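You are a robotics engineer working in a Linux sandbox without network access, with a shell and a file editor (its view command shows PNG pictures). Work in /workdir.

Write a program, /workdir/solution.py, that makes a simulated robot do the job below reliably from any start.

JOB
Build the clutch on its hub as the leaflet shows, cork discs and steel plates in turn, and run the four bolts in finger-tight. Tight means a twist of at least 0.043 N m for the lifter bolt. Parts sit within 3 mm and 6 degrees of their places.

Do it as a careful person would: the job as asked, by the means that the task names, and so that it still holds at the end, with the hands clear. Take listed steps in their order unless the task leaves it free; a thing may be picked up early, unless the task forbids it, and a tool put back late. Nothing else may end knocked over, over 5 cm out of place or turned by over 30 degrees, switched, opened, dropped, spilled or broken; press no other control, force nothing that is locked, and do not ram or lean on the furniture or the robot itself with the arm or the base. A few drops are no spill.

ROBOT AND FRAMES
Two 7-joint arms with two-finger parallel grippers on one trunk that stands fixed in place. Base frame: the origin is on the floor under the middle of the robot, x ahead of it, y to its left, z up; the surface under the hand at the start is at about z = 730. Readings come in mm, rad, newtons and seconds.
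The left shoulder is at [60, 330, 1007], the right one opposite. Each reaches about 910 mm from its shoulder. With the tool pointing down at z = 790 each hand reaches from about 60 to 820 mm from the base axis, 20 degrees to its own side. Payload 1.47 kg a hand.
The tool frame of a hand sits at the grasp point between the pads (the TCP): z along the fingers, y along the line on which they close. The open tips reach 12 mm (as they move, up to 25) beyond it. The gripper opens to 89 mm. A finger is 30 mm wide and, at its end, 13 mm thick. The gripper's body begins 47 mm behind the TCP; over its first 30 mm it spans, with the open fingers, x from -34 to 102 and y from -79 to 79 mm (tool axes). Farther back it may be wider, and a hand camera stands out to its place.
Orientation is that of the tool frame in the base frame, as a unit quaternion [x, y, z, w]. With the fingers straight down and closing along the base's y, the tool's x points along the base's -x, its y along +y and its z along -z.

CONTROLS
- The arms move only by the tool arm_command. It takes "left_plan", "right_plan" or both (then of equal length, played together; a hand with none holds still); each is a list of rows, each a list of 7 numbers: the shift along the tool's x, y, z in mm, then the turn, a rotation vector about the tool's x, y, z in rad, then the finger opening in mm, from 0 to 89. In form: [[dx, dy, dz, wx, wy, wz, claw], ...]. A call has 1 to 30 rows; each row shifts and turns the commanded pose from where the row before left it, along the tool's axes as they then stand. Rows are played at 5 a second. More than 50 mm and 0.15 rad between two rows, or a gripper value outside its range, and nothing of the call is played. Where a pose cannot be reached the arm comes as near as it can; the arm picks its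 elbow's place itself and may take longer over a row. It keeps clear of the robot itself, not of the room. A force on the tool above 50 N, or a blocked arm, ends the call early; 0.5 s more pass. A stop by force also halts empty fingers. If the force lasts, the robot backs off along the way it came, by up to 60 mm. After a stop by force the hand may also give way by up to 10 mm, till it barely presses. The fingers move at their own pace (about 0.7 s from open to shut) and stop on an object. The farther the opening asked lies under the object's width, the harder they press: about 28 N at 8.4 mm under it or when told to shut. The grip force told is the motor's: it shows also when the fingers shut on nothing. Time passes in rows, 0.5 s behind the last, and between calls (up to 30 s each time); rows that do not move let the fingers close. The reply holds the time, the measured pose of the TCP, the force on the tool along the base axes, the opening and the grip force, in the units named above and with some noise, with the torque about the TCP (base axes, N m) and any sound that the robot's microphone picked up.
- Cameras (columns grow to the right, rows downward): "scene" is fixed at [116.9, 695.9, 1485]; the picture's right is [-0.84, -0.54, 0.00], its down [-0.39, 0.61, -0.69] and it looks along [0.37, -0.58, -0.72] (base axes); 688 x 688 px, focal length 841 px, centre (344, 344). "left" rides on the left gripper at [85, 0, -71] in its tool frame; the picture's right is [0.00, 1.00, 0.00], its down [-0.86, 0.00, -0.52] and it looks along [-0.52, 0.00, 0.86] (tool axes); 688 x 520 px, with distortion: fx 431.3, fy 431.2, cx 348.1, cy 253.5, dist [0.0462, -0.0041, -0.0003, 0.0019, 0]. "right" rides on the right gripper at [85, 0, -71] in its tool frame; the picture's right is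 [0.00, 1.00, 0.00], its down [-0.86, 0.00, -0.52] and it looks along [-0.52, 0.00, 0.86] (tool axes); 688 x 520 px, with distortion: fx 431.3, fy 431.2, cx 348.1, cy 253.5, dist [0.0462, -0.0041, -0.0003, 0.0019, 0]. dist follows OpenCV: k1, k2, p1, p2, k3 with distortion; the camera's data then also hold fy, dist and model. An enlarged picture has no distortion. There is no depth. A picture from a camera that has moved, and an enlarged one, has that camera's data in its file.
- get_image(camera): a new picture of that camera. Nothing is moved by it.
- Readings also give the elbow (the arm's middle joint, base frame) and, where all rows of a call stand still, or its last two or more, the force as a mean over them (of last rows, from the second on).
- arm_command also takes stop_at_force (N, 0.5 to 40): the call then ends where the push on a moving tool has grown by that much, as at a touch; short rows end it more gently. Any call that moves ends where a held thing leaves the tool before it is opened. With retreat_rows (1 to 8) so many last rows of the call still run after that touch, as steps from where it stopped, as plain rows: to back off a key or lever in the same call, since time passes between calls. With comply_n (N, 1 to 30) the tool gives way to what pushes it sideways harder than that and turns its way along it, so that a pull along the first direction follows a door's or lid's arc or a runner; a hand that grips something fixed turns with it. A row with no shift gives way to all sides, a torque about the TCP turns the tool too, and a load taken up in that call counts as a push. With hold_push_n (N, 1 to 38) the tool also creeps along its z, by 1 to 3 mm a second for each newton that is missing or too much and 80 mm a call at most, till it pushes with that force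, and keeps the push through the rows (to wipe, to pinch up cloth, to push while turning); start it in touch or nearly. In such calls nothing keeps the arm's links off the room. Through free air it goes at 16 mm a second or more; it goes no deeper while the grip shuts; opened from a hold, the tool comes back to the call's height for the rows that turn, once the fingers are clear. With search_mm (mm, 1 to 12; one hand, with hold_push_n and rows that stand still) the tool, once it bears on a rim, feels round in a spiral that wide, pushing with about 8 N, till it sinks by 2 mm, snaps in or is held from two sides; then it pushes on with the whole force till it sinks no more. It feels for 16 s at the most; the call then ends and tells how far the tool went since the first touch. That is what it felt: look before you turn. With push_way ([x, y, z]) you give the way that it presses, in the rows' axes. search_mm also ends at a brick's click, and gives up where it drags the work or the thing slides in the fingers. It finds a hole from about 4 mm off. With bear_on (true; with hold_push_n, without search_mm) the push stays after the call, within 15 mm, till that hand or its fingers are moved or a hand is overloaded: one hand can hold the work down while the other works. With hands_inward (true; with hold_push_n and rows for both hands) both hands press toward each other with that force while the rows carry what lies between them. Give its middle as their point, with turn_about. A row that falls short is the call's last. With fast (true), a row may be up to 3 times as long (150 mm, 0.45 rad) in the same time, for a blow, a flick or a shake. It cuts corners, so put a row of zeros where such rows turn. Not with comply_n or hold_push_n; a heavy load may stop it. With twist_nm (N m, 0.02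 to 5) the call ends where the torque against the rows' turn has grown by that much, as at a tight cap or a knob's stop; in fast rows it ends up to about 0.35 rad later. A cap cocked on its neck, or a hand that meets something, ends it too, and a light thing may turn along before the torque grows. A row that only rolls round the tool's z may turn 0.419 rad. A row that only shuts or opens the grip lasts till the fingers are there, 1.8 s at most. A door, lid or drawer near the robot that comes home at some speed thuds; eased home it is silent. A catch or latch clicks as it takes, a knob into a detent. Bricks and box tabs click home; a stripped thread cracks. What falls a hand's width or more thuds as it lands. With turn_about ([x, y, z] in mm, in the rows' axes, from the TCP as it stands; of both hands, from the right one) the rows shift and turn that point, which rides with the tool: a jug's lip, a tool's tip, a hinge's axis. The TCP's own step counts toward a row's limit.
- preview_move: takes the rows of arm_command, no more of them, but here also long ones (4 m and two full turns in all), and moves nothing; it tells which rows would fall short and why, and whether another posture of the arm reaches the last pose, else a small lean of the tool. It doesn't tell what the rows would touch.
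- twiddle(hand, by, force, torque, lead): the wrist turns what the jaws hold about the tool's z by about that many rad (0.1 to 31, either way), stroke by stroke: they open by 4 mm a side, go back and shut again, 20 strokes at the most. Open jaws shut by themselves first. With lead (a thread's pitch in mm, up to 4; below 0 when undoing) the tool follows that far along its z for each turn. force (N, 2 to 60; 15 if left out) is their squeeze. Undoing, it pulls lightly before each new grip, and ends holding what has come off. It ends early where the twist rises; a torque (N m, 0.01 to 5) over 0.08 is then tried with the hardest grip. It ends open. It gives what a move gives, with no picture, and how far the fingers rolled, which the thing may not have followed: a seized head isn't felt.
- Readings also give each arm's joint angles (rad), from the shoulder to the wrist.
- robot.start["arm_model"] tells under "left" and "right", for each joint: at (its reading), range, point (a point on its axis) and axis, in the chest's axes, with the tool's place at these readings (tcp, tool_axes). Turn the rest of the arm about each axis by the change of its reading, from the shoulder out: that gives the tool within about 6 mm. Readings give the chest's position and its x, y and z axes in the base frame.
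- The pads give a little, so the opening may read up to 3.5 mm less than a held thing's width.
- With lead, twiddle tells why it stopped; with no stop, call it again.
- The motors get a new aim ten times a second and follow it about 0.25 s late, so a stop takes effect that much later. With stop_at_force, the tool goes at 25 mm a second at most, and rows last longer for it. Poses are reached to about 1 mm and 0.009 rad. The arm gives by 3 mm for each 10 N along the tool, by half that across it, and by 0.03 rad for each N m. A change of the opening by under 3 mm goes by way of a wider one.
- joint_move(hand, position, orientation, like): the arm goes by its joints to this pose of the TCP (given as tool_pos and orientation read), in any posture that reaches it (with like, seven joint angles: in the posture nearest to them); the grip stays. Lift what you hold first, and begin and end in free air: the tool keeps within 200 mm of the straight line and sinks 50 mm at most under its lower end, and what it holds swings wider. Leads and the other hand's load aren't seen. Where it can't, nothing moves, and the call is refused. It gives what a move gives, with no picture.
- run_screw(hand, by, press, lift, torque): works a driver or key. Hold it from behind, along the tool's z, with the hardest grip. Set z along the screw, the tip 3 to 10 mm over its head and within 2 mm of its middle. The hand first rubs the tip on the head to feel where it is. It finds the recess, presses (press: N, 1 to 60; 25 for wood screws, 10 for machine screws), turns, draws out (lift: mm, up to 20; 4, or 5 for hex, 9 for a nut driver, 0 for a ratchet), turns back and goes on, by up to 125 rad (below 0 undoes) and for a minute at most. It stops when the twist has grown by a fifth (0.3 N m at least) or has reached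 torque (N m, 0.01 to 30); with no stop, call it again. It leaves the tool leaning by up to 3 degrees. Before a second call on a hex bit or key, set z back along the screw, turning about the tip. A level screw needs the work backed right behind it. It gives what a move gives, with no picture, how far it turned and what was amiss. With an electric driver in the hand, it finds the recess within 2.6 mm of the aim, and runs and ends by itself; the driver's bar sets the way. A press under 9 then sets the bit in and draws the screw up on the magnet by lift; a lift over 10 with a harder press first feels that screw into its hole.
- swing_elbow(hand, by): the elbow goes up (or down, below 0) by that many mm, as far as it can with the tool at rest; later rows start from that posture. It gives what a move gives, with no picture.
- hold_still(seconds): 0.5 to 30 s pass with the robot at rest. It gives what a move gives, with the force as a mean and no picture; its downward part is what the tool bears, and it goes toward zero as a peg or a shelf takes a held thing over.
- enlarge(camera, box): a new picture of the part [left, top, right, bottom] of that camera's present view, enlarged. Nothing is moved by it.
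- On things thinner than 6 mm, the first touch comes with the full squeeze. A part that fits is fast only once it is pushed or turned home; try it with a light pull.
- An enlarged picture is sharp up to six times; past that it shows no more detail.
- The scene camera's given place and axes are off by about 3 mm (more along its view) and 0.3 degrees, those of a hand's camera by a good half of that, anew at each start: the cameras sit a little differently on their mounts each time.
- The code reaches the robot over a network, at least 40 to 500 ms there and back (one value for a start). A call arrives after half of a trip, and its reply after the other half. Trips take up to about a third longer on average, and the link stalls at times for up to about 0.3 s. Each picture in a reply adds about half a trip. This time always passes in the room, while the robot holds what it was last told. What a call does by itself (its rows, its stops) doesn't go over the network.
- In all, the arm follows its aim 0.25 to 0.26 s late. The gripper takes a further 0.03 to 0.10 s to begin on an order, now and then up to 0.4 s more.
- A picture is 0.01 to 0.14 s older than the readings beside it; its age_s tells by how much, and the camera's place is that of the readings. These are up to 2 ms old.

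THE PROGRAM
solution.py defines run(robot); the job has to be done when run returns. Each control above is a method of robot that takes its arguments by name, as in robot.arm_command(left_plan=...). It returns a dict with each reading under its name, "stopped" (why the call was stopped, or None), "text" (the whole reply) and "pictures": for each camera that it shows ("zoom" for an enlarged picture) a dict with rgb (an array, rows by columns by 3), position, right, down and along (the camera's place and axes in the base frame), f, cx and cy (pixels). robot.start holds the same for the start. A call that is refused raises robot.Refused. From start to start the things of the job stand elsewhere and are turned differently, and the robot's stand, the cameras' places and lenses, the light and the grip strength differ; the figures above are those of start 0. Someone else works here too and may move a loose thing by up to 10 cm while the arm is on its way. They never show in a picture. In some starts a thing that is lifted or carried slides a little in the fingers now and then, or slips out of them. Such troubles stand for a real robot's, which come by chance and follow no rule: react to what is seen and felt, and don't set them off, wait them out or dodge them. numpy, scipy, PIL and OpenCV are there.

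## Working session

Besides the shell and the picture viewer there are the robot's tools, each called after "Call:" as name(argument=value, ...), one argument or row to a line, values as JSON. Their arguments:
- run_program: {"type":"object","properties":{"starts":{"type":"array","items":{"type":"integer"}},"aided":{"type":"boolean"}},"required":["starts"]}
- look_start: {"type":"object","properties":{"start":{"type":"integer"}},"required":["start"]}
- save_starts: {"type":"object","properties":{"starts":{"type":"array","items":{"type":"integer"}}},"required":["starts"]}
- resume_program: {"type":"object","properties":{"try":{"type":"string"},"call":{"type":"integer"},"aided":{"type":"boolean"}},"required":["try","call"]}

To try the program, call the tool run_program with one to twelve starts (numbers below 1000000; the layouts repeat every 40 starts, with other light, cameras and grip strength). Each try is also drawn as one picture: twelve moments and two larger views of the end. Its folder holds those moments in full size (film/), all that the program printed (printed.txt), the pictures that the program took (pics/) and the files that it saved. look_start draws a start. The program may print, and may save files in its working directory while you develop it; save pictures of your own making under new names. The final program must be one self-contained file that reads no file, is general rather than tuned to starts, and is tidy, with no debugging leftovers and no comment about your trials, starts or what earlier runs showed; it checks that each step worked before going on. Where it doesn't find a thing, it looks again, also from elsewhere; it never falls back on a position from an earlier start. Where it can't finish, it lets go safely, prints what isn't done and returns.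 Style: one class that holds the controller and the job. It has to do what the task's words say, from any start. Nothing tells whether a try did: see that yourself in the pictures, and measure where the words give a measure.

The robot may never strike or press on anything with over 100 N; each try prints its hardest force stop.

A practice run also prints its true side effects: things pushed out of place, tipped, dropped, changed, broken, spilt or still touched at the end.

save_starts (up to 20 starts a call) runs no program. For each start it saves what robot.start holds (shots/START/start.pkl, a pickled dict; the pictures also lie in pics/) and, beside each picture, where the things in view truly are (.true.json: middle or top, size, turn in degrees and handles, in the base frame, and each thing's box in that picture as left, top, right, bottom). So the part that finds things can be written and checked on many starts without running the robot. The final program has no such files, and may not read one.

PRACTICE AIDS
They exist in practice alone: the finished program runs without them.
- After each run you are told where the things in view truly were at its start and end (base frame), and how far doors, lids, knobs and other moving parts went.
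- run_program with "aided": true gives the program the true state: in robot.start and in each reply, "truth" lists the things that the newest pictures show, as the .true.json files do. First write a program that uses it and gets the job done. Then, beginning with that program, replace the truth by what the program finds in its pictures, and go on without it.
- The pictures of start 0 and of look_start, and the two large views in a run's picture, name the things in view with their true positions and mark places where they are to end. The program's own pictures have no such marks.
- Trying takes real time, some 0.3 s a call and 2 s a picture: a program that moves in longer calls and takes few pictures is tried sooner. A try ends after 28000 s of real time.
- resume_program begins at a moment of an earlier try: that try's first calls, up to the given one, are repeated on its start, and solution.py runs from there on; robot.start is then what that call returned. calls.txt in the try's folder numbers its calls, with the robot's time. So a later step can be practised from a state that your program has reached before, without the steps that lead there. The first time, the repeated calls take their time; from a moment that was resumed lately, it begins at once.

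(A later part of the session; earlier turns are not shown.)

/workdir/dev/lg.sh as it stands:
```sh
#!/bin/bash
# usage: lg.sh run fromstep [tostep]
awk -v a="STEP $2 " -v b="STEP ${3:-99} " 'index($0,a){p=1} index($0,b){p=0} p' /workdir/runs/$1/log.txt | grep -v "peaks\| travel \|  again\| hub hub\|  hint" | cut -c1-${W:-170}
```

```bash
cd /workdir; cat src/m_core.py src/n_travel.py
```

```text
# ------------------------------------------------------------------ the job

class Clutch:
    """Drives the robot and builds the clutch."""

    def __init__(self, robot):
        self.robot = robot
        self.state = dict(robot.start)
        self.arms = {hand: self.read_arm(hand) for hand in HANDS}
        self.aim = {hand: self.measured(hand) for hand in HANDS}
        self.claw = {hand: self.opening(hand) for hand in HANDS}
        self.mount = {hand: MOUNT for hand in HANDS}
        self.bench_edge = -487.0
        self.leaflet = np.zeros((0, 4))
        self.bench = np.zeros(GRID.shape[:2], np.uint8)
        self.area = self.bench > 0
        self.ground = np.full(GRID.shape[:2], TABLE)
        self.tried, self.setbacks = [], []
        self.hub, self.sightings = None, []
        self.loose, self.built = [], []
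        self.load = dict.fromkeys(HANDS)

    # -------------------------------------------------------------- readings

    def read_arm(self, hand):
        model = self.state["arm_model"][hand]
        chest, points = np.array(self.state["chest position"], float), np.array(model["point"], float)
        return Record(chest=chest, points=points, axes=unit(model["axis"]), at=np.array(model["at"]),
                      limits=np.array(model["range"]), shoulder=chest + points[0],
                      tool=(np.array(model["tcp"]), np.array(model["tool_axes"]).T),
                      side=1 if hand == "right" else -1)

    def call(self, control, **arguments):
        reply = getattr(self.robot, control)(**arguments)
        self.state.update(reply)
        return reply

    def measured(self, hand):
        return (np.array(self.state[hand + "_tool_pos"], float),
                Rotation.from_quat(self.state[hand + "_orientation"]).as_matrix())

    def opening(self, hand):
        return float(np.clip(self.state[hand + "_opening"], 0, WIDE_OPEN))

    def tool(self, hand):
        """Best guess of the tool's pose: the reading and the aim each err by about as much."""
        change = change_between(self.aim[hand], self.measured(hand))
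        return moved(self.aim[hand], change * (0.55 if norm(change[:3]) < 3 else 1))

    # ---------------------------------------------------------------- motion

    def play(self, hand, rows, **options):
        """Plays rows; tells whether they ran to their end."""
        rows = [[float(value) for value in row] for row in rows]
        reply = self.call("arm_command", **{hand + "_plan": rows}, **options)
        for row in rows:
            self.aim[hand] = compose(self.aim[hand], (row[:3], turn(row[3:6])))
        gave_way = "hold_push_n" in options or "comply_n" in options
        if reply["stopped"] or gave_way or norm(self.aim[hand][0] - self.measured(hand)[0]) > 8:
            self.aim[hand] = self.measured(hand)
        return not reply["stopped"]

    def follow(self, hand, poses, **options):
        """Moves the tool through poses, a row for each."""
        steps = [compose(inverse(a), b) for a, b in zip([self.aim[hand], *poses], poses)]
        rows = [[*shift, *turn_of(axes), self.claw[hand]] for shift, axes in steps]
        return all(self.play(hand, rows[k:k + 30], **options) for k in range(0, len(rows), 30))

    def slide(self, hand, pose, step=20.0, **options):
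        """Moves the tool along a straight line, so many mm a row."""
        return self.follow(hand, poses_between(self.aim[hand], pose, step)[1:], **options)

    def shift(self, hand, offset, step=20.0, **options):
        return self.slide(hand, (self.aim[hand][0] + offset, self.aim[hand][1]), step, **options)

    def set_claw(self, hand, opening, rows=1):
        self.claw[hand] = float(np.clip(opening, 0, WIDE_OPEN))
        self.play(hand, [[0, 0, 0, 0, 0, 0, self.claw[hand]]] * rows)

    def press(self, hand, force, way=-UP, rows=5, **options):
        """Creeps on along a way until the tool pushes with a force."""
        self.play(hand, [[0, 0, 0, 0, 0, 0, self.claw[hand]]] * rows, hold_push_n=force,
                  push_way=(way @ self.aim[hand][1]).tolist(), **options)

    def posture(self, hand, pose):
        """Joint angles that reach a pose and keep the arm off the wall, or None."""
        for lean in (0, 25, 50, 80):
            angles = arm_angles(self.arms[hand], pose, lean)
            if angles is None or hand == "left":
                return angles
            if forearm_edge(*arm_chain(self.arms[hand], angles)[:2]) > self.bench_edge:
                return angles
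        return None

    def swing_to(self, hand, pose, angles, splits=3):
        """A move by the joints, split up if it is refused; tells whether it got there."""
        try:
            reply = self.call("joint_move", hand=hand, position=pose[0].tolist(), like=angles.tolist(),
                              orientation=Rotation.from_matrix(pose[1]).as_quat().tolist())
        except self.robot.Refused as refusal:
            log('REFUSED', refusal)  #D
            between = 0.6 * self.joints(hand) + 0.4 * angles
            return (splits > 0 and self.swing_to(hand, arm_chain(self.arms[hand], between)[2], between, splits - 1)
                    and self.swing_to(hand, pose, angles, splits - 1))
        arrived = not reply["stopped"] and norm(self.measured(hand)[0] - pose[0]) < 6
        self.aim[hand] = pose if arrived else self.measured(hand)
        return arrived

    # -------------------------------------------------------------- pictures

    def picture(self, hand, box=(0, 0, *FRAME)):
        reply = self.call("enlarge", camera=hand, box=[int(side) for side in box])
        view = make_view(reply["pictures"]["zoom"])
        view.hand, view.tool = hand, self.tool(hand)
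        view.pose = compose(view.tool, self.mount[hand])
        return view

    def look(self, hand, points=None, margin=8.0):
        """A picture, enlarged to these points and a margin in mm, with the fingers masked out."""
        box = (0, 0, *FRAME)
        if points is not None:
            local = to_local(compose(self.tool(hand), self.mount[hand]), np.atleast_2d(points))
            depth = np.maximum(local[:, 2:], 30)
            pixels, pad = LENS_CENTRE + LENS_FOCAL * local[:, :2] / depth, LENS_FOCAL * margin / depth
            low, high = (np.clip(corner, 0, FRAME) for corner in ((pixels - pad).min(0), (pixels + pad).max(0)))
            size = FRAME * min(1, max(*((high - low) / FRAME), 0.17))
            corner = np.clip((low + high - size) / 2, 0, FRAME - size)
            box = (*corner, *(corner + size))
        view = self.picture(hand, box)
        for block in hand_boxes(self.opening(hand))[:6]:
            corners = project(view, to_world(view.tool, box_corners(block + [[-0.5], [0.5]])))
            cv2.fillConvexPoly(view.free, cv2.convexHull(np.rint(corners).astype(np.int32)), 0)
        return view

    def calibrate(self, hand):
        """Finds where the camera really sits on its hand, from the open fingers in its picture."""
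        views = [self.picture(hand, (left, 248, left + 360, 520)) for left in (0, 328)]
        self.mount[hand] = mount_from_fingers(views, WIDE_OPEN - 0.1)

    # ---------------------------------------------------------------- travel

    def joints(self, hand):
        return np.array(self.state[hand + "_joint angles"], float)

    def surroundings(self, *left_out):
        """All that stands on the bench."""
        things = without([self.hub, *self.built, *self.loose], *left_out) if self.hub else []
        base = [balls(to_world(self.hub.pose, BASE_PLATE), 3)] if self.hub else []
        return np.vstack([self.leaflet, *base] + [balls(skin(thing), 0) for thing in things])

    def obstacles(self, hand):
        """All that a hand must keep clear of, the other arm included."""
        other = other_than(hand)
        points, _, tool = arm_chain(self.arms[other], self.joints(other))
        others_hand = to_world(tool, [(0, 0, -20), (0, -35, -70), (0, 35, -70), (55, 0, -80), (0, 0, -140)])
        return np.vstack([self.surroundings(), arm_balls(points) + [0, 0, 0, 20], balls(others_hand, 70)])

    def room(self, pose, obstacles, opening, shut=None, floor=RIB_TOP + 4):
        """The least clearance of a hand at this pose; its body needs more than its fingers."""
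        boxes = hand_boxes(opening, shut)
        local = to_local(pose, obstacles[:, :3])
        near = norm(local - [20, 0, -120]) < 200 + obstacles[:, 3]
        corners = to_world(pose, box_corners(boxes))
        gaps = np.minimum(box_gaps(boxes, local[near], obstacles[near, 3]),
                          corners[..., 1].min(1) - self.bench_edge + 14)
        return min(gaps[:4].min(), gaps[4:6].min() - 2, gaps[6:].min() - 5, corners[4:, :, 2].min() - floor)

    def arm_room(self, hand, angles, obstacles):
        points, ways, _ = arm_chain(self.arms[hand], angles)
        links = arm_balls(points)
        other_shoulder = self.arms[other_than(hand)].shoulder[:2] * [1, 0.8]
        gap = min(ball_gap(links, obstacles[obstacles[:, 2] > TABLE + 45]), links[:, 2].min() - TABLE - 85,
                  norm(links[-3:, :2] - other_shoulder).min() - 160)
        if hand == "right":
            gap = min(gap, forearm_edge(points, ways) - self.bench_edge + 5, links[:, 1].min() - 50 - self.bench_edge)
        return gap

    def strain(self, hand, pose, obstacles, per_radian=0.0):
        """How awkward a pose is for an arm, with a cost for the way there; None where the arm cannot take it."""
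        angles = self.posture(hand, pose)
        if (angles is None or angles[3] > 2.9 or abs(angles[5]) < 0.2 or abs(angles[6]) > 2.6
                or self.arm_room(hand, angles, obstacles) < 0):
            return None
        return (max(0, abs(angles[6]) - 1.6) + max(0, abs(angles[4]) - 1.0) + 8 * max(0, 0.4 - abs(angles[5]))
                + 4 * max(0, 1.0 - angles[3]) + 3 * max(0, angles[3] - 2.7) + 2 * abs(angles[2])
                + per_radian * abs(angles - self.joints(hand)).max())

    def load_points(self, hand, pose):
        load = self.load[hand]
        return to_world(compose(pose, load.held), SURFACES[load.kind][::5]) if load else np.zeros((0, 3))

    def lowest(self, hand, pose):
        corners = to_world(pose, box_corners(hand_boxes(self.opening(hand)))).reshape(-1, 3)
        return np.vstack([corners, self.load_points(hand, pose)])[:, 2].min()

    def lifted(self, hand, pose):
        return pose[0] + UP * max(0, CRUISE - self.lowest(hand, pose)), pose[1]

    def way_is_clear(self, hand, postures, obstacles):
        """Whether an arm that goes through these postures draws away from all that is near and meets nothing."""
        poses = [arm_chain(self.arms[hand], angles)[2] for angles in postures]
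        changes = np.array([change_between(poses[0], pose) for pose in poses])
        steps = np.diff(changes, axis=0, prepend=0)
        gone = np.cumsum(norm(steps[:, :3]) + 100 * norm(steps[:, 3:]))
        rooms = []
        for angles, pose in zip(postures, poses):
            carried = self.load_points(hand, pose)
            gaps = [self.room(pose, obstacles, self.opening(hand)), self.arm_room(hand, angles, obstacles) + 12]
            if len(carried):
                near = obstacles[norm(obstacles[:, :3] - carried.mean(0)) < 80 + obstacles[:, 3]]
                gaps += [ball_gap(balls(carried, 0), near), carried[:, 1].min() - self.bench_edge + 14]
            rooms.append(min(gaps))

        def keeps(values, enough, slope):
            ramps = np.minimum(values[0] + slope * gone, values[-1] + slope * (gone[-1] - gone))
            return (values >= np.minimum(enough, ramps - 2)).all()

        if norm(changes[:, :2]).max() < 8 and norm(changes[:, 3:]).max() < 0.1:
            return keeps(rooms, 2, 0)
        return keeps(rooms, 10, 0.1) and keeps([self.lowest(hand, pose) for pose in poses], TABLE + 50, 0.6)

    def swing_is_clear(self, hand, start, end, obstacles):
        count = int(max(norm(change_between(*(arm_chain(self.arms[hand], angles)[2] for angles in (start, end)))[:3]),
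                        250 * abs(end - start).max()) / 22)
        return self.way_is_clear(hand, np.linspace(start, end, count + 3), obstacles)

    def line_is_clear(self, hand, start, end, obstacles):
        postures = [arm_angles(self.arms[hand], pose) for pose in poses_between(start, end, 25)]
        return (all(angles is not None and abs(angles[6]) < 2.7 for angles in postures)
                and abs(np.diff(postures, axis=0)).max() < 0.7 and self.arm_room(hand, postures[-1], obstacles) > 0
                and self.way_is_clear(hand, postures, obstacles))

    def ready_pose(self, hand):
        return np.array([430, 470 if hand == "left" else self.bench_edge + 170, 1000.0]), hand_axes(180, 0)

    def rest_pose(self, hand):
        """A pose so high that the other arm can work under it."""
        return self.ready_pose(hand)[0] + [120, 0, 250], hand_axes(180, 45)

    def rise(self, hand):
        """Lifts the tool straight up; unfolds the arm if it is cramped, and lifts the elbow if it has sunk."""
        self.slide(hand, self.lifted(hand, self.aim[hand]))
        if self.joints(hand)[3] > 2.75:
            outward = unit((self.aim[hand][0] - self.arms[hand].shoulder) * [1, 1, 0])
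            self.shift(hand, 60 * outward + 20 * UP, stop_at_force=8)
        if abs(self.joints(hand)[2]) > 0.6:
            self.call("swing_elbow", hand=hand, by=300)
            log('ELBOW', np.degrees(self.joints(hand)).round())  #D

    def carry(self, hand, pose):
        """Takes the load to a pose along straight lines, without swinging it; tells whether it got there."""
        stops = [self.aim[hand], self.lifted(hand, self.aim[hand]), self.lifted(hand, pose), pose]
        legs, obstacles = list(zip(stops, stops[1:])), self.obstacles(hand)
        return (all(self.line_is_clear(hand, *leg, obstacles) for leg in legs)
                and not log('carry', hand, pose[0])  #D
                and self.follow(hand, [step for leg in legs for step in poses_between(*leg, 25)[1:]])
                and norm(self.measured(hand)[0] - pose[0]) < 6)

    def swing_by_route(self, hand, pose):
        obstacles, over, ready = self.obstacles(hand), self.lifted(hand, pose), self.ready_pose(hand)
        high = self.lifted(hand, self.aim[hand])
        halfway, above = ((high[0] + over[0]) / 2 + [-40, 0, 80], ready[1]), (high[0] + 100 * UP, high[1])
        for route in ([], [over], [high], [high, over], [high, halfway, over], [above, over], [high, ready, over],
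                      [above, ready, over]):
            route = [stop for stop in route if min(norm(change_between(stop, end)) for end in (self.aim[hand], pose)) > 1e-3]
            postures = [self.joints(hand)] + [self.posture(hand, stop) for stop in (*route, pose)]
            if all(angles is not None for angles in postures) and all(
                    self.swing_is_clear(hand, a, b, obstacles) for a, b in zip(postures, postures[1:])):
                log('travel', hand, len(route), pose[0], np.degrees(postures[-1]).round())  #D
                return all(self.swing_to(hand, stop, angles) for stop, angles in zip((*route, pose), postures[1:]))
        return False

    def travel(self, hand, pose):
        """Takes the tool, with its load if it has one, to a pose by a clear route; tells whether it got there."""
        if self.load[hand] and self.carry(hand, pose):
            return True
        if not self.has_lost(hand) and self.swing_by_route(hand, pose):
            return True
        if self.has_lost(hand):
            return False
        log('RISE', hand, np.degrees(self.joints(hand)).round())  #D
        self.rise(hand)
        arrived = self.swing_by_route(hand, pose)
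        if not arrived: log('NO TRAVEL', hand, pose[0], pose[1][:, 2], pose[1][:, 0])  #D
        return arrived

    def rest(self, hand):
        if norm(self.aim[hand][0] - self.rest_pose(hand)[0]) > 10:
            self.travel(hand, self.rest_pose(hand))

    def make_way_for(self, hand):
        self.rest(other_than(hand))

    def hands_for(self, point):
        return HANDS if point[1] > 0 else HANDS[::-1]

    def viewpoints(self, hand, point, distance, slope, bearings, obstacles):
        """Poses from which a camera sees a point at one elevation, each with its cost."""
        for bearing, roll in product(bearings[:1] if slope == 90 else bearings, range(0, 360, 30)):
            eye = point + distance * (about_z(bearing) @ about_y(-slope))[:, 0]
            camera = swing(-UP, point - eye) @ about_z(roll) @ about_x(180 - 9)
            pose = compose((eye, camera), inverse(self.mount[hand]))
            if degrees_between(pose[1][:, 2], -UP) < 78 and self.lowest(hand, pose) > TABLE + 45:
                strain = self.strain(hand, pose, obstacles, 0.5)
                if strain is not None and self.room(pose, obstacles, WIDE_OPEN, self.opening(hand)) > 12:
                    yield strain, pose

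    def view_from(self, hand, point, distance, slopes=(90, 75, 62), bearings=range(0, 360, 45)):
        """Takes a camera to where it sees a point from one of these elevations and bearings."""
        self.make_way_for(hand)
        obstacles, choices, tries = self.obstacles(hand), [], 4
        for slope in slopes:
            choices = [(cost - 2.5, pose) for cost, pose in choices]
            choices += self.viewpoints(hand, point, distance, slope, bearings, obstacles)
            choices.sort(key=itemgetter(0))
            while tries and choices and (choices[0][0] < 3 or slope == slopes[-1]):
                if self.travel(hand, choices.pop(0)[1]):
                    if self.opening(hand) < WIDE_OPEN - 2:
                        self.set_claw(hand, WIDE_OPEN)
                    return True
                tries -= 1
        return False
```

```bash
cd /workdir; cat src/o_find.py; cat src/d_hand.py
```

```text
    # --------------------------------------------------------------- looking

    def covers_of(self, thing):
        return without([self.hub, *self.built, *self.loose], thing)

    def is_hidden(self, hand, tool, thing):
        """Whether the hub hides most of a thing from the camera of a hand at this pose."""
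        camera = Record(pose=compose(tool, self.mount[hand]))
        return behind_things(skin(thing), camera, [self.hub, *self.built]).mean() > 0.6 and not self.is_on_hub(thing)

    def see_again(self, hand, thing, doubt):
        """Fits a thing anew where it is thought to be; tells whether it is there, as far as can be seen."""
        if self.is_hidden(hand, self.tool(hand), thing):
            log('  blind')  #D
            return True
        view = self.look(hand, skin(thing), 5 + 2 * np.sqrt(doubt[0, 0]))
        found = fit(view, thing.kind, thing.pose, doubt, self.covers_of(thing))
        log('  again', desc(found), 'moved', change_between(thing.pose, found.pose)[:3])  #D
        if convincing(found):
            thing.pose, thing.doubt = found.pose, found.doubt + camera_doubt(view, found)
        else:
            thing.doubt = doubt + spread(1.5, 2, 6, 2)
        return convincing(found)

    def find_hub(self):
        """Looks over the bench for the hub; tells whether it is found."""
        for x, y in ((470, -110), (470, 130), (470, -290), (640, -110), (640, 130), (340, 0)):
            hand = self.hands_for((x, y))[0]
            if self.view_from(hand, np.array([x, y, TABLE]), OVERVIEW):
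                for point in hub_hints(plan_of(self.look(hand), BASE_TOP + 15))[:3]:
                    view = self.look(hand, point, 95)
                    foot = on_level(view, project(view, point), BASE_TOP + FLANGE_TOP) - FLANGE_TOP * UP
                    hub = max((fit(view, "hub", (foot, about_z(yaw)), spread(5, 1, 0.3, 5)) for yaw in (0, -15, 15)),
                              key=attrgetter("score"))
                    log('hub', desc(hub))  #D
                    if hub.score > LIKELY:
                        self.hub = hub
                        return True
        return False

    def see_hub(self, hand, view):
        """The hub and what is on it as this camera places them; while it is bare, the sighting is kept."""
        hub = self.hub
        if in_sight(view, skin(hub)).mean() > 0.6:
            found = fit(self.look(hand, skin(hub)), "hub", hub.pose, spread(2.5, 2, 0.3, 0.6), self.built)
            log('  hub', desc(found))  #D
            hub = found if found.score > LIKELY else hub
        if hub is not self.hub and not self.built:
            self.sightings.append((*hub.pose[0][:2], heading(hub.pose[1][:, 0]), pixels_per_mm(view, hub.pose[0]) ** 2))
            x, y, yaw = np.average(np.array(self.sightings)[:, :3], 0, [row[3] for row in self.sightings])
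            self.hub.pose = (np.array([x, y, BASE_TOP]), about_z(yaw))
        shift = compose(hub.pose, inverse(self.hub.pose))
        return [hub] + [Record(kind=part.kind, pose=compose(shift, part.pose)) for part in self.built]

    def map_bench(self, plan):
        """Adds to the map of the bench, and from it finds the edge by the wall and the foot of the leaflet."""
        ground = opened(plan.wood | plan.yellow | plan.green | plan.blue, 4).astype(np.uint8)
        outlines = cv2.findContours(ground, cv2.RETR_EXTERNAL, cv2.CHAIN_APPROX_SIMPLE)[0]
        cv2.drawContours(self.bench, [line for line in outlines if cv2.contourArea(line) > 2000], -1, 1, cv2.FILLED)
        offset = GRID - self.hub.pose[0][:2]
        inside = ((offset > WORK_AREA[0]) & (offset < WORK_AREA[1])).all(-1)
        rows, columns = ((self.bench * inside).sum(axis) > 40 for axis in (1, 0))
        self.bench_edge = min([self.bench_edge, *GRID[0, columns, 1]])
        beyond = np.cumsum(opened(self.bench == 0, 16) & (offset[..., 0] > 265), 0) > 0
        self.area = cv2.erode(np.uint8(np.outer(rows, columns) & ~beyond), disc(8)) > 0
        feet = GRID[beyond.argmax(0), np.arange(GRID.shape[1])][beyond.any(0) & inside.any(0)][::7]
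        self.leaflet = np.array([(x + 8 + 0.4 * z, y, TABLE + z, 12) for x, y in feet for z in range(0, 300, 15)
                                 if x < self.hub.pose[0][0] + WORK_AREA[1][0] - 40]).reshape(-1, 4)

    def note(self, hand, point, kinds, fixed):
        """Looks closely at a hint, and lists the part that is there if it is a new one."""
        view = self.look(hand, point, SHAPES[kinds[0]].radius + 18)
        floor = BASE_TOP if over_base(self.hub, point) or kinds[0] not in SLIM else TABLE + 3
        found = recognise(view, point, kinds, floor, fixed + (self.loose if kinds == ROUND else []))
        log('  hint', kinds[0], point[:2], 'proof %.2f' % found.proof, desc(found))  #D
        if not convincing(found, 0.17 if found.kind == "star" else 0.06):
            return
        wide = found.kind in ROUND
        taken = [middle(other) for other in self.loose + fixed[1:] if (other.kind in ROUND) == wide]
        taken += [] if wide else [to_world(fixed[0].pose, (*screw, 3)) for screw in SCREWS]
        apart = norm(project(view, np.reshape(taken, (-1, 3))) - project(view, middle(found)))
        if (apart > (3 if wide else 8) * pixels_per_mm(view, point)).all():
            found.doubt, found.failures = found.doubt + camera_doubt(view, found), 0
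            self.loose.append(found)
            log('NEW', desc(found))  #D

    def take_stock(self, hand, centre, reach):
        """Brings the list of loose parts up to date, as far as the camera sees them round a point."""
        view = self.look(hand)
        fixed = self.see_hub(hand, view) if norm((self.hub.pose[0] - centre)[:2]) < reach + 70 else [self.hub, *self.built]
        from_above = view.pose[1][2, 2] < -0.75
        if from_above:
            self.map_bench(plan_of(view, TABLE))
        for thing in list(self.loose):
            points = skin(thing)
            shown = (in_sight(view, points) & ~behind_things(points, view, fixed)).mean()
            if shown > 0.6 and norm((middle(thing) - centre)[:2]) < reach:
                if not self.see_again(hand, thing, thing.doubt + camera_doubt(view, thing)) and shown > 0.8:
                    self.loose = without(self.loose, thing)
                    log('GONE', desc(thing))  #D
        plan = plan_of(view, PART_LEVEL)
        if from_above:
            self.ground = np.where(plan.shown, ground_in(plan, fixed + self.loose), self.ground)
        allowed = self.area & (norm(GRID - centre[:2]) < reach) & (cv2.erode(np.uint8(plan.shown), disc(6)) > 0)
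        unseen = allowed & (cv2.erode(np.uint8(plan.shown), disc(20)) > 0) & from_above
        for _ in range(12):
            hints = round_hints(plan, fixed + self.loose, unseen)
            if not hints:
                break
            unseen &= ~footprint(hints[0], 8)
            self.note(hand, hints[0], ROUND, fixed)
        if self.lacks("star"):
            for point in star_hints(plan, allowed & ~explained_by(plan, fixed + self.of_kind("gold"), 6))[:2]:
                self.note(hand, point, ("star",), fixed)
        for kind in filter(self.lacks, SLIM):
            for point in patch_hints(plan, fixed + self.loose, allowed, kind)[:8]:
                self.note(hand, point, (kind,), fixed)

    def inspect(self, point, distance, slopes=(90, 75, 62), bearings=range(0, 360, 45)):
        """Takes stock round a point with whichever camera can get there."""
        for hand in self.hands_for(point):
            if self.view_from(hand, point, distance, slopes, bearings):
                log('inspect', hand, point, distance, slopes)  #D
                self.take_stock(hand, point, 0.6 * distance)
                return

    def stations(self):
        """Points that cover the work area, those on the right of the hub first."""
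        offsets = [(-20, -110), (205, -110), (205, -345), (-20, -345), (-20, 125), (205, 125), (205, 360), (-20, 360)]
        return [np.r_[self.hub.pose[0][:2] + offset, TABLE] for offset in offsets]

    def peek_under(self, bearing):
        """Takes stock of what lies under the hub's flange on one side."""
        point = self.hub.pose[0] + 25 * spoke(float(bearing)) + 8 * UP
        self.inspect(point, 210, (33, 40), (bearing, bearing - 20, bearing + 20))

    def survey(self):
        for point in self.stations():
            self.inspect(point, OVERVIEW)
        for bearing in (135, 225, 315, 45):
            self.peek_under(bearing)

    def of_kind(self, kind):
        return [thing for thing in self.loose if thing.kind == kind]

    def lacks(self, kind):
        """Whether fewer parts of a kind are known than are still to be fitted."""
        return len(self.of_kind(kind)) < sum(name == kind for name, _ in STEPS[len(self.built):])

    def search(self, kind, count):
        """Looks round, and again from elsewhere, till so many parts of a kind are known; tells whether they are."""
        looks = [partial(self.inspect, self.hub.pose[0], 300)]
        looks += [partial(self.peek_under, bearing) for bearing in range(0, 360, 60) if kind in SLIM]
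        looks += [partial(self.inspect, point, distance, slopes)
                  for distance, slopes in ((OVERVIEW, (90, 75)), (320, (58, 70))) for point in self.stations()]
        while looks and len(self.of_kind(kind)) < count:
            looks.pop(0)()
        return len(self.of_kind(kind)) >= count


# ------------------------------------------------------------- hand and arm

CAMERA_WAY = unit([-0.5175, 0, 0.8557])
MOUNT = (np.array([85.0, 0, -71]), np.array([[0, 1, 0], np.cross(CAMERA_WAY, [0, 1, 0]), CAMERA_WAY]).T)
FRAME = np.array([688, 520])
LENS_FOCAL, LENS_CENTRE = 431.3, np.array([348.1, 253.5])
WIDE_OPEN = 89.0


def tip_reach(opening):
    """How far the finger tips stand beyond the tool's origin."""
    return np.sqrt(52.7 ** 2 - (opening / 2 - 9.5) ** 2) - 27.3


def hand_boxes(opening, shut=None):
    """Boxes (low corner, high corner) that the hand fills as it shuts; in its tool frame, fingers first."""
    shut = opening if shut is None else shut
    half, tip = opening / 2, max(tip_reach(opening), tip_reach(shut))
    finger = [((-15.5, shut / 2, tip - 57), (15.5, half + 9.5, tip)),
              ((-15.5, shut / 2, tip - 57), (15.5, half + 12.8, tip - 4)),
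              ((-16, half, -95), (16, 44 + 0.82 * half, tip - 35 - half / 2))]
    mirrored = [((x0, -y1, z0), (x1, -y0, z1)) for (x0, y0, z0), (x1, y1, z1) in finger]
    body = [((-38, -52, -160), (38, 52, -46)), ((30, -16, -102), (109, 16, -60)),
            ((-58, -25, -122), (-30, 25, -80)), ((-48, -48, -290), (48, 48, -160))]
    return np.array([box for pair in zip(finger, mirrored) for box in pair] + body, float)


def box_corners(boxes):
    return np.stack([boxes[..., corner, [0, 1, 2]] for corner in product((0, 1), repeat=3)], -2)


def finger_outline(opening):
    """Places and tangents of the fingers' outline as the hand camera sees it."""
    half, tip = opening / 2, tip_reach(opening)
    rows = []
    for side in (-1, 1):
        rows += [(x, side * half, tip - 1.2, 1, 0, 0) for x in np.arange(-10, 10.1, 1.5)]
        rows += [(-15, side * half, tip - z, 0, 0, 1) for z in np.arange(6, 26, 1.5)]
        rows += [(16, side * (half + 6.8), tip - z, 0, 0, 1) for z in np.arange(5, 17, 1.5)]
        rows += [(15.03, side * (half + y), tip - 1.38, 0, 1, 0) for y in np.arange(3, 6.1, 0.4)]
    rows = np.array(rows)
    return rows[:, :3], rows[:, 3:]


def mount_from_fingers(views, opening):
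    """The pose of a hand camera in its tool frame that puts the fingers where these views show them."""
    points, tangents = finger_outline(opening)
    shift = np.zeros(3)
    for search in (2.5, 0.5, 0):
        found = []
        for view in views:
            view.pose = (MOUNT[0] + shift, MOUNT[1])
            seen = in_sight(view, points)
            pixels, normals, slopes = edge_frames(view, points[seen], tangents[seen], 0)
            found.append((view, pixels, normals, -slopes[:, :3]))
        slopes = np.vstack([item[3] for item in found])
        if search:
            reach = 9 * search * norm(slopes).max() / 3
            profiles = [edge_profiles(*item[:3], reach, reach / 40) for item in found]
            offsets, worth = profiles[0][0], np.minimum(np.vstack([p[1] for p in profiles]), 1)
            trials = np.random.default_rng(0).normal(size=(20000, 3)) * search
            columns = np.rint((trials @ slopes.T - offsets[0]) / (reach / 40)).astype(int)
            scores = worth[np.arange(len(worth)), np.clip(columns, 0, len(offsets) - 1)].mean(1)
            shift = shift + trials[scores.argmax()]
        else:
            offsets, trust = np.hstack([nearest_edges(*item[:3], 4.0) for item in found])
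            shift = shift + np.linalg.lstsq(slopes * trust[:, None], offsets * trust, rcond=None)[0]
    return MOUNT[0] + shift, MOUNT[1]


def arm_chain(model, angles):
    """Points and axes of the joints, and the tool's pose, for these joint angles."""
    origin, axes = model.chest, np.eye(3)
    points, ways = [], []
    for way, point, angle in zip(model.axes, model.points, angles - model.at):
        points.append(axes @ point + origin)
        ways.append(axes @ way)
        step = turn(way * angle)
        origin, axes = origin + axes @ (point - step @ point), axes @ step
    return np.array(points), np.array(ways), compose((origin, axes), model.tool)


def arm_angles(model, pose, lean=0.0):
    """Joint angles for a tool pose with the elbow up and leaning inward by so many mm, or None."""
    wrist = pose[0] - 247 * pose[1][:, 2] - model.shoulder
    if norm(wrist) > 720:
        return None
    bearing = heading(wrist)
    inward = spoke(bearing + 90) * model.side
    angles = np.array([model.side * np.radians(bearing), 0.2, 0, 1.7, 0, 1.5, 0])
    left = arm_chain(model, angles)[2][1].T @ pose[1]
    angles[6] = model.side * np.arctan2(left[1, 0] - left[0, 1], left[0, 0] + left[1, 1])
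    for leaning in (False, True) if lean else (False,):
        for _ in range(30):
            points, ways, tool = arm_chain(model, angles)
            if leaning:
                row = np.r_[np.cross(ways[:3], points[3] - points[:3]) @ inward, 0, 0, 0, 0]
                off = lean - (points[3] - model.shoulder) @ inward
            else:
                row, off = np.eye(7)[2] * 200, -200 * angles[2]
            miss = np.r_[pose[0] - tool[0], 200 * turn_of(pose[1] @ tool[1].T), off]
            if norm(miss) < 0.05:
                break
            slopes = np.vstack([np.cross(ways, tool[0] - points).T, 200 * ways.T, row])
            step = np.linalg.solve(slopes.T @ slopes + 9 * np.eye(7), slopes.T @ miss)
            angles = angles + step * min(1, 0.4 / abs(step).max())
    angles[6] = wrap(angles[6], 2 * np.pi)
    inside = (angles > model.limits[:, 0] + 0.1) & (angles < model.limits[:, 1] - 0.1)
    return angles if norm(miss[:6]) < 0.3 and inside.all() and angles[3] > 0.6 else None


def forearm_edge(points, ways):
    """The least y of the right forearm, whose motor stands out sideways at the elbow."""
    along = unit(points[4] - points[3])
    return min((points[3] - 120 * ways[3])[1] - 32, (points[3] + 100 * along - 100 * ways[3])[1] - 45)
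```

```bash
cd /workdir; cat src/c_fit.py; cat dev/fake.py; W=170 dev/lg.sh 068_start106 13 | tail -30
```

```text
# ------------------------------------------------------ pictures and fitting

def make_view(picture):
    """A picture without distortion, with the pose of its camera."""
    u, _, v = np.linalg.svd(np.array([picture["right"], picture["down"], picture["along"]]).T)
    rgb = np.asarray(picture["rgb"])
    return Record(rgb=rgb, pose=(np.array(picture["position"], float), u @ v), focal=picture["f"],
                  centre=np.array([picture["cx"], picture["cy"]]) - 0.5, blurred={},
                  free=np.ones(rgb.shape[:2], np.uint8))


def project(view, points):
    local = to_local(view.pose, points)
    return view.centre + view.focal * local[..., :2] / np.maximum(local[..., 2:], 1.0)


def on_level(view, pixels, z):
    """Where the rays through these pixels meet the height z."""
    flat = (np.asarray(pixels, float) - view.centre) / view.focal
    rays = np.concatenate([flat, np.ones_like(flat[..., :1])], -1) @ view.pose[1].T
    return view.pose[0] + rays * ((z - view.pose[0][2]) / np.minimum(rays[..., 2], -1e-3))[..., None]


def sample(image, pixels, border=cv2.BORDER_REPLICATE):
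    grid = np.asarray(pixels, np.float32)
    rows = grid.reshape(-1, grid.shape[-2] if grid.ndim > 2 else 1, 2)
    values = cv2.remap(image, rows, None, cv2.INTER_LINEAR, borderMode=border)
    return values.reshape(grid.shape[:-1] + image.shape[2:])


def in_sight(view, points):
    """Which points fall inside the picture and beside the fingers."""
    return sample(view.free, project(view, points), cv2.BORDER_CONSTANT) > 0


def log_image(view, blur=0.8):
    if blur not in view.blurred:
        smooth = cv2.GaussianBlur(view.rgb.astype(np.float32), (0, 0), blur)
        view.blurred[blur] = np.log(smooth + 25)
    return view.blurred[blur]


def behind_tubes(points, eye, tubes, skin=0.3):
    """Which points the tubes hide from the eye; a negative skin fattens the tubes."""
    way = eye - points
    x, y, inner, outer, bottom, top = tubes.T[..., None]
    rise = np.where(abs(way[:, 2]) < 1e-6, 1e-6, way[:, 2])
    ends = np.clip((np.array([bottom + skin, top - skin]) - points[:, 2]) / rise, 0, 1)
    first, last = ends.min(0), ends.max(0)
    start, flat = points[:, 0] - x + 1j * (points[:, 1] - y), way[:, 0] + 1j * way[:, 1] + 1e-6
    near, *far = (abs(start + t * flat) for t in (np.clip(-(start / flat).real, first, last), first, last))
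    return ((last > first) & (near < outer - skin) & (np.maximum(*far) > inner + skin)).any(0)


def behind_things(points, view, things, skin=-0.8):
    hidden, centre = np.zeros(len(points), bool), points.mean(0)
    sight, size = unit(view.pose[0] - centre), norm(points - centre).max()
    for thing in things:
        model, offset = SHAPES[thing.kind], thing.pose[0] - centre
        if norm(offset - sight * (offset @ sight)) < size + np.hypot(model.radius, model.height):
            hidden |= behind_tubes(to_local(thing.pose, points), to_local(thing.pose, view.pose[0]), model.tubes, skin)
    return hidden


def spring_envelope(eye):
    """The outline of a spring at any twist: its end coils and the flanks between them."""
    ends = SHAPES["spring"].edges
    sight, sideways = unit(eye - ends[:, :3]), unit(np.cross(ends[:, 3:6], eye - ends[:, :3]))
    sideways *= WIRE * np.sign(sideways[:, 2:] * ends[:, 9:10] + 1e-9)
    facing = sight[:, 2] * ends[:, 9]
    rims = np.c_[ends[:, :3] + sideways, ends[:, 3:6]][(facing > 0) | ((sight * ends[:, 6:9]).sum(1) > 0)]
    bore = np.c_[ends[:, :3] - sideways, ends[:, 3:6]][facing > 0.45]
    flanks = flank_lines(eye, 0, 0, 7.85, 2, 20) if norm(unit(eye - 11 * UP)[:2]) > 0.3 else rims[:0]
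    return np.vstack([rims, bore, flanks])


def spring_coils(eye):
    """Both sides of a spring's wire, where no other coil hides them."""
    middles, tangents = COIL[2::4], np.gradient(COIL, axis=0)[2::4]
    sideways = WIRE * unit(np.cross(tangents, eye - middles))
    points = np.vstack([middles + sideways, middles - sideways])
    sight = unit(eye - points)
    ahead = sight @ COIL.T - (sight * points).sum(1)[:, None]
    apart = (COIL ** 2).sum(1) - 2 * points @ COIL.T + (points ** 2).sum(1)[:, None] - ahead ** 2
    hidden = ((apart < (0.95 * WIRE) ** 2) & (ahead > 0)).any(1)
    return np.c_[points, np.tile(unit(tangents), (2, 1))][~hidden]


def flank_lines(eye, x, y, radius, bottom, top):
    across = unit(np.cross(UP, eye - [x, y, 0])) * radius
    axis = np.outer(np.arange(bottom, top + 0.1, 1.0 if radius < 4 else 1.5), UP) + [x, y, 0]
    return np.c_[np.vstack([axis - across, axis + across]), np.tile(UP, (2 * len(axis), 1))]


def outline(view, kind, pose, covers=(), round_only=False):
    """Places and tangents of the edges of a shape that the view shows."""
    model = SHAPES[kind]
    eye = to_local(pose, view.pose[0])
    if kind == "spring":
        edges = spring_envelope(eye) if round_only else spring_coils(eye)
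    else:
        edges = model.edges[model.edges[:, 10] > 0] if round_only else model.edges
        sight = unit(eye - edges[:, :3])
        edges = edges[(sight[:, 2] * edges[:, 9] > 0) | ((sight * edges[:, 6:9]).sum(1) > 0.1), :6]
        edges = np.vstack([edges] + [flank_lines(eye, *flank) for flank in model.flanks
                                     if abs(unit(eye - [*flank[:2], flank[4]])[2]) < 0.96])
        edges = edges[~behind_tubes(edges[:, :3], eye, model.tubes)]
    points, tangents = to_world(pose, edges[:, :3]), edges[:, 3:] @ pose[1].T
    if not len(points):
        return points, tangents
    seen = in_sight(view, points) & ~behind_things(points, view, covers)
    return points[seen], tangents[seen]


def edge_frames(view, points, tangents, origin):
    """Pixels, their normals, and how far each moves along its normal as the pose changes."""
    pixels = project(view, points)
    along = unit(project(view, points + 0.1 * tangents) - pixels)
    normals = np.c_[along[:, 1], -along[:, 0]]
    depth = to_local(view.pose, points)[:, 2:]
    slope = np.c_[view.focal * normals, -((pixels - view.centre) * normals).sum(1)] / depth
    slope = slope @ view.pose[1].T
    return pixels, normals, np.c_[slope, np.cross(points - origin, slope)]


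def edge_profiles(view, pixels, normals, reach, step):
    """Offsets along the normals, and the contrast found at each."""
    count = int(np.ceil(reach / step)) + 1
    offsets = np.arange(-count, count + 1) * step
    blur = 0.8 if step < 1.1 else 1.6 if step < 2.2 else 3.0
    values = sample(log_image(view, blur), pixels[:, None] + offsets[:, None] * normals[:, None])
    return offsets[1:-1], norm(values[:, 2:] - values[:, :-2]) * (blur + 0.5) / step


def edge_worth(contrast):
    return contrast ** 2 / (contrast ** 2 + 0.15 ** 2)


def nearest_edges(view, pixels, normals, reach):
    """Offset of the best edge near each pixel, and how much it can be trusted."""
    step = max(0.5, reach / 8)
    offsets, contrast = edge_profiles(view, pixels, normals, reach * 1.3, step)
    before, here, after = contrast[:, :-2], contrast[:, 1:-1], contrast[:, 2:]
    peaks = here * (here >= before) * (here >= after)
    best = (np.sqrt(peaks) * np.exp(-(offsets[1:-1] / reach) ** 2)).argmax(1)
    rows = np.arange(len(best))
    before, here, after = before[rows, best], here[rows, best], after[rows, best]
    shift = np.clip(0.5 * (before - after) / (before - 2 * here + after - 1e-6), -0.5, 0.5)
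    return offsets[1 + best] + shift * step, edge_worth(peaks[rows, best])


def moved(pose, change):
    return pose[0] + change[:3], turn(change[3:]) @ pose[1]


def change_between(start, end):
    return np.r_[end[0] - start[0], turn_of(end[1] @ start[1].T)]


def spread(across, upward, tilt, twist):
    """Covariance of a pose from deviations in mm and degrees."""
    return np.diag(np.r_[across, across, upward, np.radians([tilt, tilt, twist])] ** 2)


def pixels_per_mm(view, point):
    return view.focal / max(to_local(view.pose, point)[2], 20.0)


def camera_doubt(view, thing):
    """How far a camera that is not quite where it should be may misplace a thing."""
    error = 0.6 + 0.005 * norm(view.pose[0] - thing.pose[0])
    return spread(error, error, 1.2, 1.2)


def search_pose(view, kind, pose, doubt, covers, round_only):
    """Random search, coarse to fine, for the pose whose edges lie on the most contrast."""
    random = np.random.default_rng(0)
    root = np.linalg.cholesky(doubt)
    for scale in (1.0, 0.4, 0.15):
        points, tangents = outline(view, kind, pose, covers, round_only)
        if len(points) < 12:
            break
        pixels, normals, slopes = edge_frames(view, points, tangents, pose[0])
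        slopes = slopes @ root * scale
        reach = min(3 * norm(slopes).max(), 120)
        if reach < 2.5:
            break
        step = max(0.7, reach / 22)
        offsets, contrast = edge_profiles(view, pixels, normals, reach, step)
        worth = edge_worth(contrast) + 0.25 * np.minimum(contrast, 1)
        worth[:, [0, -1]] = 0
        grid = np.mgrid[-3:3:41j, -3:3:41j].reshape(2, -1).T @ np.linalg.svd(slopes, False)[2][:2]
        trials, rows = np.vstack([grid, random.normal(size=(2000, 6))]), np.arange(len(points))
        for jitter in (0.3, 0.18, 0.1, 0.05, 0):
            columns = np.rint((trials @ slopes.T - offsets[0]) / step).astype(int)
            scores = worth[rows, np.clip(columns, 0, len(offsets) - 1)].mean(1)
            elite = trials[np.argsort(0.004 * (trials ** 2).sum(1) - scores)[:25]]
            trials = np.vstack([elite, np.repeat(elite, 24, 0) + jitter * random.normal(size=(600, 6))])
        pose = moved(pose, root @ elite[0] * scale)
    return pose


def share_met(view, pixels, normals, met):
    """The share of edges that the picture shows running the right way, in the direction where it is least."""
    ways = 1.2 * np.stack([normals, normals[:, ::-1] * [1, -1]], 1)
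    across, along = norm(sample(log_image(view, 1.6), pixels[:, None] + ways)
                         - sample(log_image(view, 1.6), pixels[:, None] - ways)).T
    met = met * np.exp(-(np.arctan2(along, across) / 0.6) ** 4)
    shares = np.linalg.solve(normals.T @ normals + 1e-3 * np.eye(2), normals.T @ (normals * met[:, None]))
    return np.linalg.eigvals(shares).real.min() * min(1, len(met) / 30)


def thread_in(view, centre, axis, length, width):
    """Points of a patch along an axis, and how clearly the ripple of a bolt's thread shows round each."""
    along, across = np.meshgrid(np.arange(-length, length, 0.2), np.arange(-width, width, 0.2))
    patch = centre + along[..., None] * axis + across[..., None] * unit(np.cross(axis, view.pose[0] - centre))
    light = cv2.blur(sample(log_image(view), project(view, patch)).mean(-1), (1, 4))
    ripple = np.tanh((light - cv2.blur(light, (5, 1))) / 0.012)[..., None]
    phases = 2 * np.pi * along[..., None] * np.linspace(0.88, 1.18, 6)
    waves = (cv2.blur(ripple * wave(phases), (41, 1), borderType=cv2.BORDER_CONSTANT) for wave in (np.cos, np.sin))
    return patch, cv2.blur(np.hypot(*waves).max(-1), (9, 17))


def thread_credit(view, pose):
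    """What a bolt's fit gains if its thread shows where the shank should be."""
    strength = thread_in(view, to_world(pose, SHANK * UP), pose[1][:, 2], 6, 2)[1]
    return np.clip(2 * (strength[10, 30] - 0.28), 0, 0.25)


def ring_by_colour(view, pose, covers):
    """Whether the ring that a view shows at a pose is of cork or of steel."""
    band = to_world(pose, circle(45.7, 60)[0] + 2.5 * UP)
    red, green, _ = sample(log_image(view), project(view, band)).T
    shown = in_sight(view, band) & ~behind_things(band, view, covers)
    return "cork" if (shown * np.sign(red - green - 0.17)).sum() > 0 else "steel"


def polish_pose(view, kind, pose, prior, doubt, covers, round_only=False):
    """Robust least squares on the nearest edges; the score is the share of edges that are met."""
    weight = np.linalg.inv(doubt)
    fine = 0.5 + 0.12 * pixels_per_mm(view, pose[0])
    for reach in fine * np.array([3.0, 2.2, 1.6, 1.6]):
        points, tangents = outline(view, kind, pose, covers, round_only)
        if len(points) < 12:
            return Record(kind=kind, pose=pose, doubt=doubt, score=0.0, proof=0.0)
        pixels, normals, slopes = edge_frames(view, points, tangents, pose[0])
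        offsets, trust = nearest_edges(view, pixels, normals, reach)
        change, strayed = np.zeros(6), change_between(prior, pose)
        for _ in range(4):
            misses = offsets - slopes @ change
            weights = trust / (1 + (misses / (0.4 * reach)) ** 2) ** 2 / (1.5 * fine) ** 2
            system = slopes.T @ (slopes * weights[:, None]) + weight
            change = np.linalg.solve(system, slopes.T @ (weights * offsets) - weight @ strayed)
        pose = moved(pose, change)
    met = trust * np.exp(-0.5 * (misses / fine) ** 2) * (kind not in RINGS or kind == ring_by_colour(view, pose, covers))
    credit = thread_credit(view, pose) if kind == "bolt" else 0
    return Record(kind=kind, pose=pose, doubt=np.linalg.inv(system), score=credit + met.sum() / max(len(met), 30),
                  proof=credit + share_met(view, pixels + offsets[:, None] * normals, normals, met))


def best_twist(view, kind, pose, covers):
    """The turn about a shape's own axis at which its edges fit best."""
    period = SHAPES[kind].period
    reach = 1 + 0.6 * pixels_per_mm(view, pose[0])
    best = (-1.0, pose)
    for angle in np.arange(24) * period / 24 - period / 2:
        trial = (pose[0], pose[1] @ about_z(angle))
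        points, tangents = outline(view, kind, trial, covers)
        if len(points) >= 12:
            offsets, trust = nearest_edges(view, *edge_frames(view, points, tangents, pose[0])[:2], reach)
            score = (trust * np.exp(-(offsets / reach) ** 2)).mean()
            if score > best[0]:
                best = (score, trial)
    return best[1]


def fit(view, kind, pose, doubt, covers=(), any_twist=False):
    """The thing of this kind that the view shows near a pose."""
    found = search_pose(view, kind, pose, doubt, covers, any_twist)
    if any_twist:
        rough = polish_pose(view, kind, found, pose, doubt, covers, True)
        if rough.score < 0.6 * LIKELY:
            return rough
        twisted = best_twist(view, kind, rough.pose, covers)
        pose = (pose[0], pose[1] @ rough.pose[1].T @ twisted[1])
        found = search_pose(view, kind, twisted, 2 * rough.doubt + spread(0.4, 0.6, 1, 1), covers, False)
    return polish_pose(view, kind, found, pose, doubt, covers)


def convincing(found, extra=0.0):
    """Whether a fit is good enough; a bolt has so few edges that it has to prove more."""
    return found.score > LIKELY + extra and (found.kind != "bolt" or found.proof > 0.3 + extra)
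from lib import *
def fake(start=0):
    S=pickle.load(open(f'/workdir/shots/{start}/start.pkl','rb')); S['arm_model']=pickle.load(open('/workdir/runs/007_start0/arm.pkl','rb')); c=Clutch(Record(start=S,Refused=ValueError))
    def swing_to(hand,pose,angles):
        c.aim[hand]=pose; c.state[hand+'_joint angles']=angles; c.state[hand+'_tool_pos']=pose[0]; c.state[hand+'_orientation']=Rotation.from_matrix(pose[1]).as_quat(); return True
    def set_claw(hand,o,rows=1): c.state[hand+'_opening']=o; c.claw[hand]=o
    c.swing_to=swing_to; c.set_claw=set_claw; c.calibrate=lambda h:0
    return c
def restore(run,call=None):
    c=fake(); d0=None
    with open(glob.glob(f'/workdir/runs/{run}*/states.pk')[0] if not os.path.exists(f'/workdir/runs/{run}') else f'/workdir/runs/{run}/states.pk','rb') as f:
        while 1:
            try: n,d=pickle.load(f)
            except EOFError: break
            if call is None or n<=call: d0=d
    c.__dict__.update(pickle.loads(__import__('zlib').decompress(d0) if d0[0]==0x78 else d0))
    for h in HANDS:
        q=c.__dict__.get('_q',{}).get(h); q=c.posture(h,c.aim[h]) if q is None else q
        c.swing_to(h,c.aim[h],q); c.state[h+'_opening']=c.load[h].width if c.load[h] else c.claw[h]
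    return c
[746/316]   bolt bolt [344.44 -40.56 804.03] tilt 1.5 yaw 112.6 sc 0.68 [ 15.02 -14.82  65.59] hub sc 0.81
[746/316] HEIGHT 65.6 hex -7.4 [-0.18  0.01 -0.36] 1306.7
[748/317]   bolt bolt [344.8  -40.54 803.98] tilt 1.3 yaw 99.2 sc 0.70 [ 15.15 -14.77  65.49] hub sc 0.73
[748/317] HEIGHT 65.5 hex -20.8 [ 0.31 -0.79 -0.51] 1319.3
[750/318]   bolt bolt [344.7  -40.28 803.4 ] tilt 1.2 yaw 70.8 sc 0.64 [ 15.14 -14.69  64.97] hub sc 0.78
[750/318] HEIGHT 65.0 hex 10.8 [ 0.36  0.46 -0.34] 1332.4
[752/319]   bolt bolt [344.68 -40.31 802.91] tilt 1.2 yaw 39.9 sc 0.67 [ 15.2  -14.77  64.46] hub sc 0.80
[752/319] HEIGHT 64.5 hex -20.1 [ 0.09  0.17 -0.72] 1344.6
[754/320]   bolt bolt [344.81 -40.9  802.99] tilt 1.1 yaw 35.4 sc 0.69 [ 15.17 -14.73  64.67] hub sc 0.70
[754/320] HEIGHT 64.7 hex -24.6 [ 0.02 -0.2  -0.01] 1357.1
[756/321]   bolt bolt [344.66 -40.8  802.39] tilt 1.4 yaw 7.2 sc 0.66 [ 14.99 -14.72  63.95] hub sc 0.75
[756/321] HEIGHT 63.9 hex 7.2 [ 0.16 -0.04 -0.62] 1364.9
[758/322]   bolt bolt [344.92 -40.78 801.98] tilt 1.3 yaw -3.6 sc 0.59 [ 15.08 -14.74  63.62] hub sc 0.73
[758/322] HEIGHT 63.6 hex -3.6 [ 0.4   0.04 -0.58] 1377.3
[760/323]   bolt bolt [344.34 -40.71 801.47] tilt 1.3 yaw -22.5 sc 0.67 [ 15.12 -14.82  63.07] hub sc 0.79
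[760/323] HEIGHT 63.1 hex -22.5 [-0.77 -0.13 -0.  ] 1389.2
[762/324]   bolt bolt [344.23 -40.75 801.11] tilt 1.1 yaw -26.0 sc 0.68 [ 15.13 -14.74  62.71] hub sc 0.78
[762/324] HEIGHT 62.7 hex -26.0 [-0.71 -0.13  0.02] 1406.0
[764/325]   bolt bolt [344.97 -39.72 800.59] tilt 1.1 yaw -51.8 sc 0.64 [ 15.21 -14.73  62.33] hub sc 0.79
[764/325] HEIGHT 62.3 hex 8.2 [ 0.26  0.08 -0.61] 1418.5
[766/326]   bolt bolt [344.75 -39.86 799.96] tilt 1.3 yaw -68.5 sc 0.66 [ 15.11 -14.75  61.76] hub sc 0.79
[766/326] HEIGHT 61.8 hex -8.5 [ 0.01 -0.28 -0.86] 1435.0
[768/327]   bolt bolt [344.66 -40.25 800.21] tilt 1.0 yaw -81.8 sc 0.67 [ 15.17 -14.69  61.93] hub sc 0.70
[768/327] HEIGHT 61.9 hex -21.8 [0.54 0.17 0.03] 1447.5
[769/327] arm_command STOP stopped in row 20 (right hand): the torque grew by the amount asked
[772/328]   bolt bolt [343.65 -39.83 799.54] tilt 1.4 yaw -92.0 sc 0.69 [ 15.12 -14.8   61.31] hub sc 0.77
[772/328] HEIGHT 61.3 hex 28.0 [-1.2   0.88 -0.03] 1460.3
[773/328] arm_command STOP stopped in row 4 (right hand): the torque grew by the amount asked
[776/329]   bolt bolt [344.67 -40.43 799.5 ] tilt 1.6 yaw -93.5 sc 0.62 [ 15.08 -14.82  61.23] hub sc 0.79
[776/329] HEIGHT 61.2 hex 26.5 [ 0.66 -0.59  1.03] 1463.9
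```

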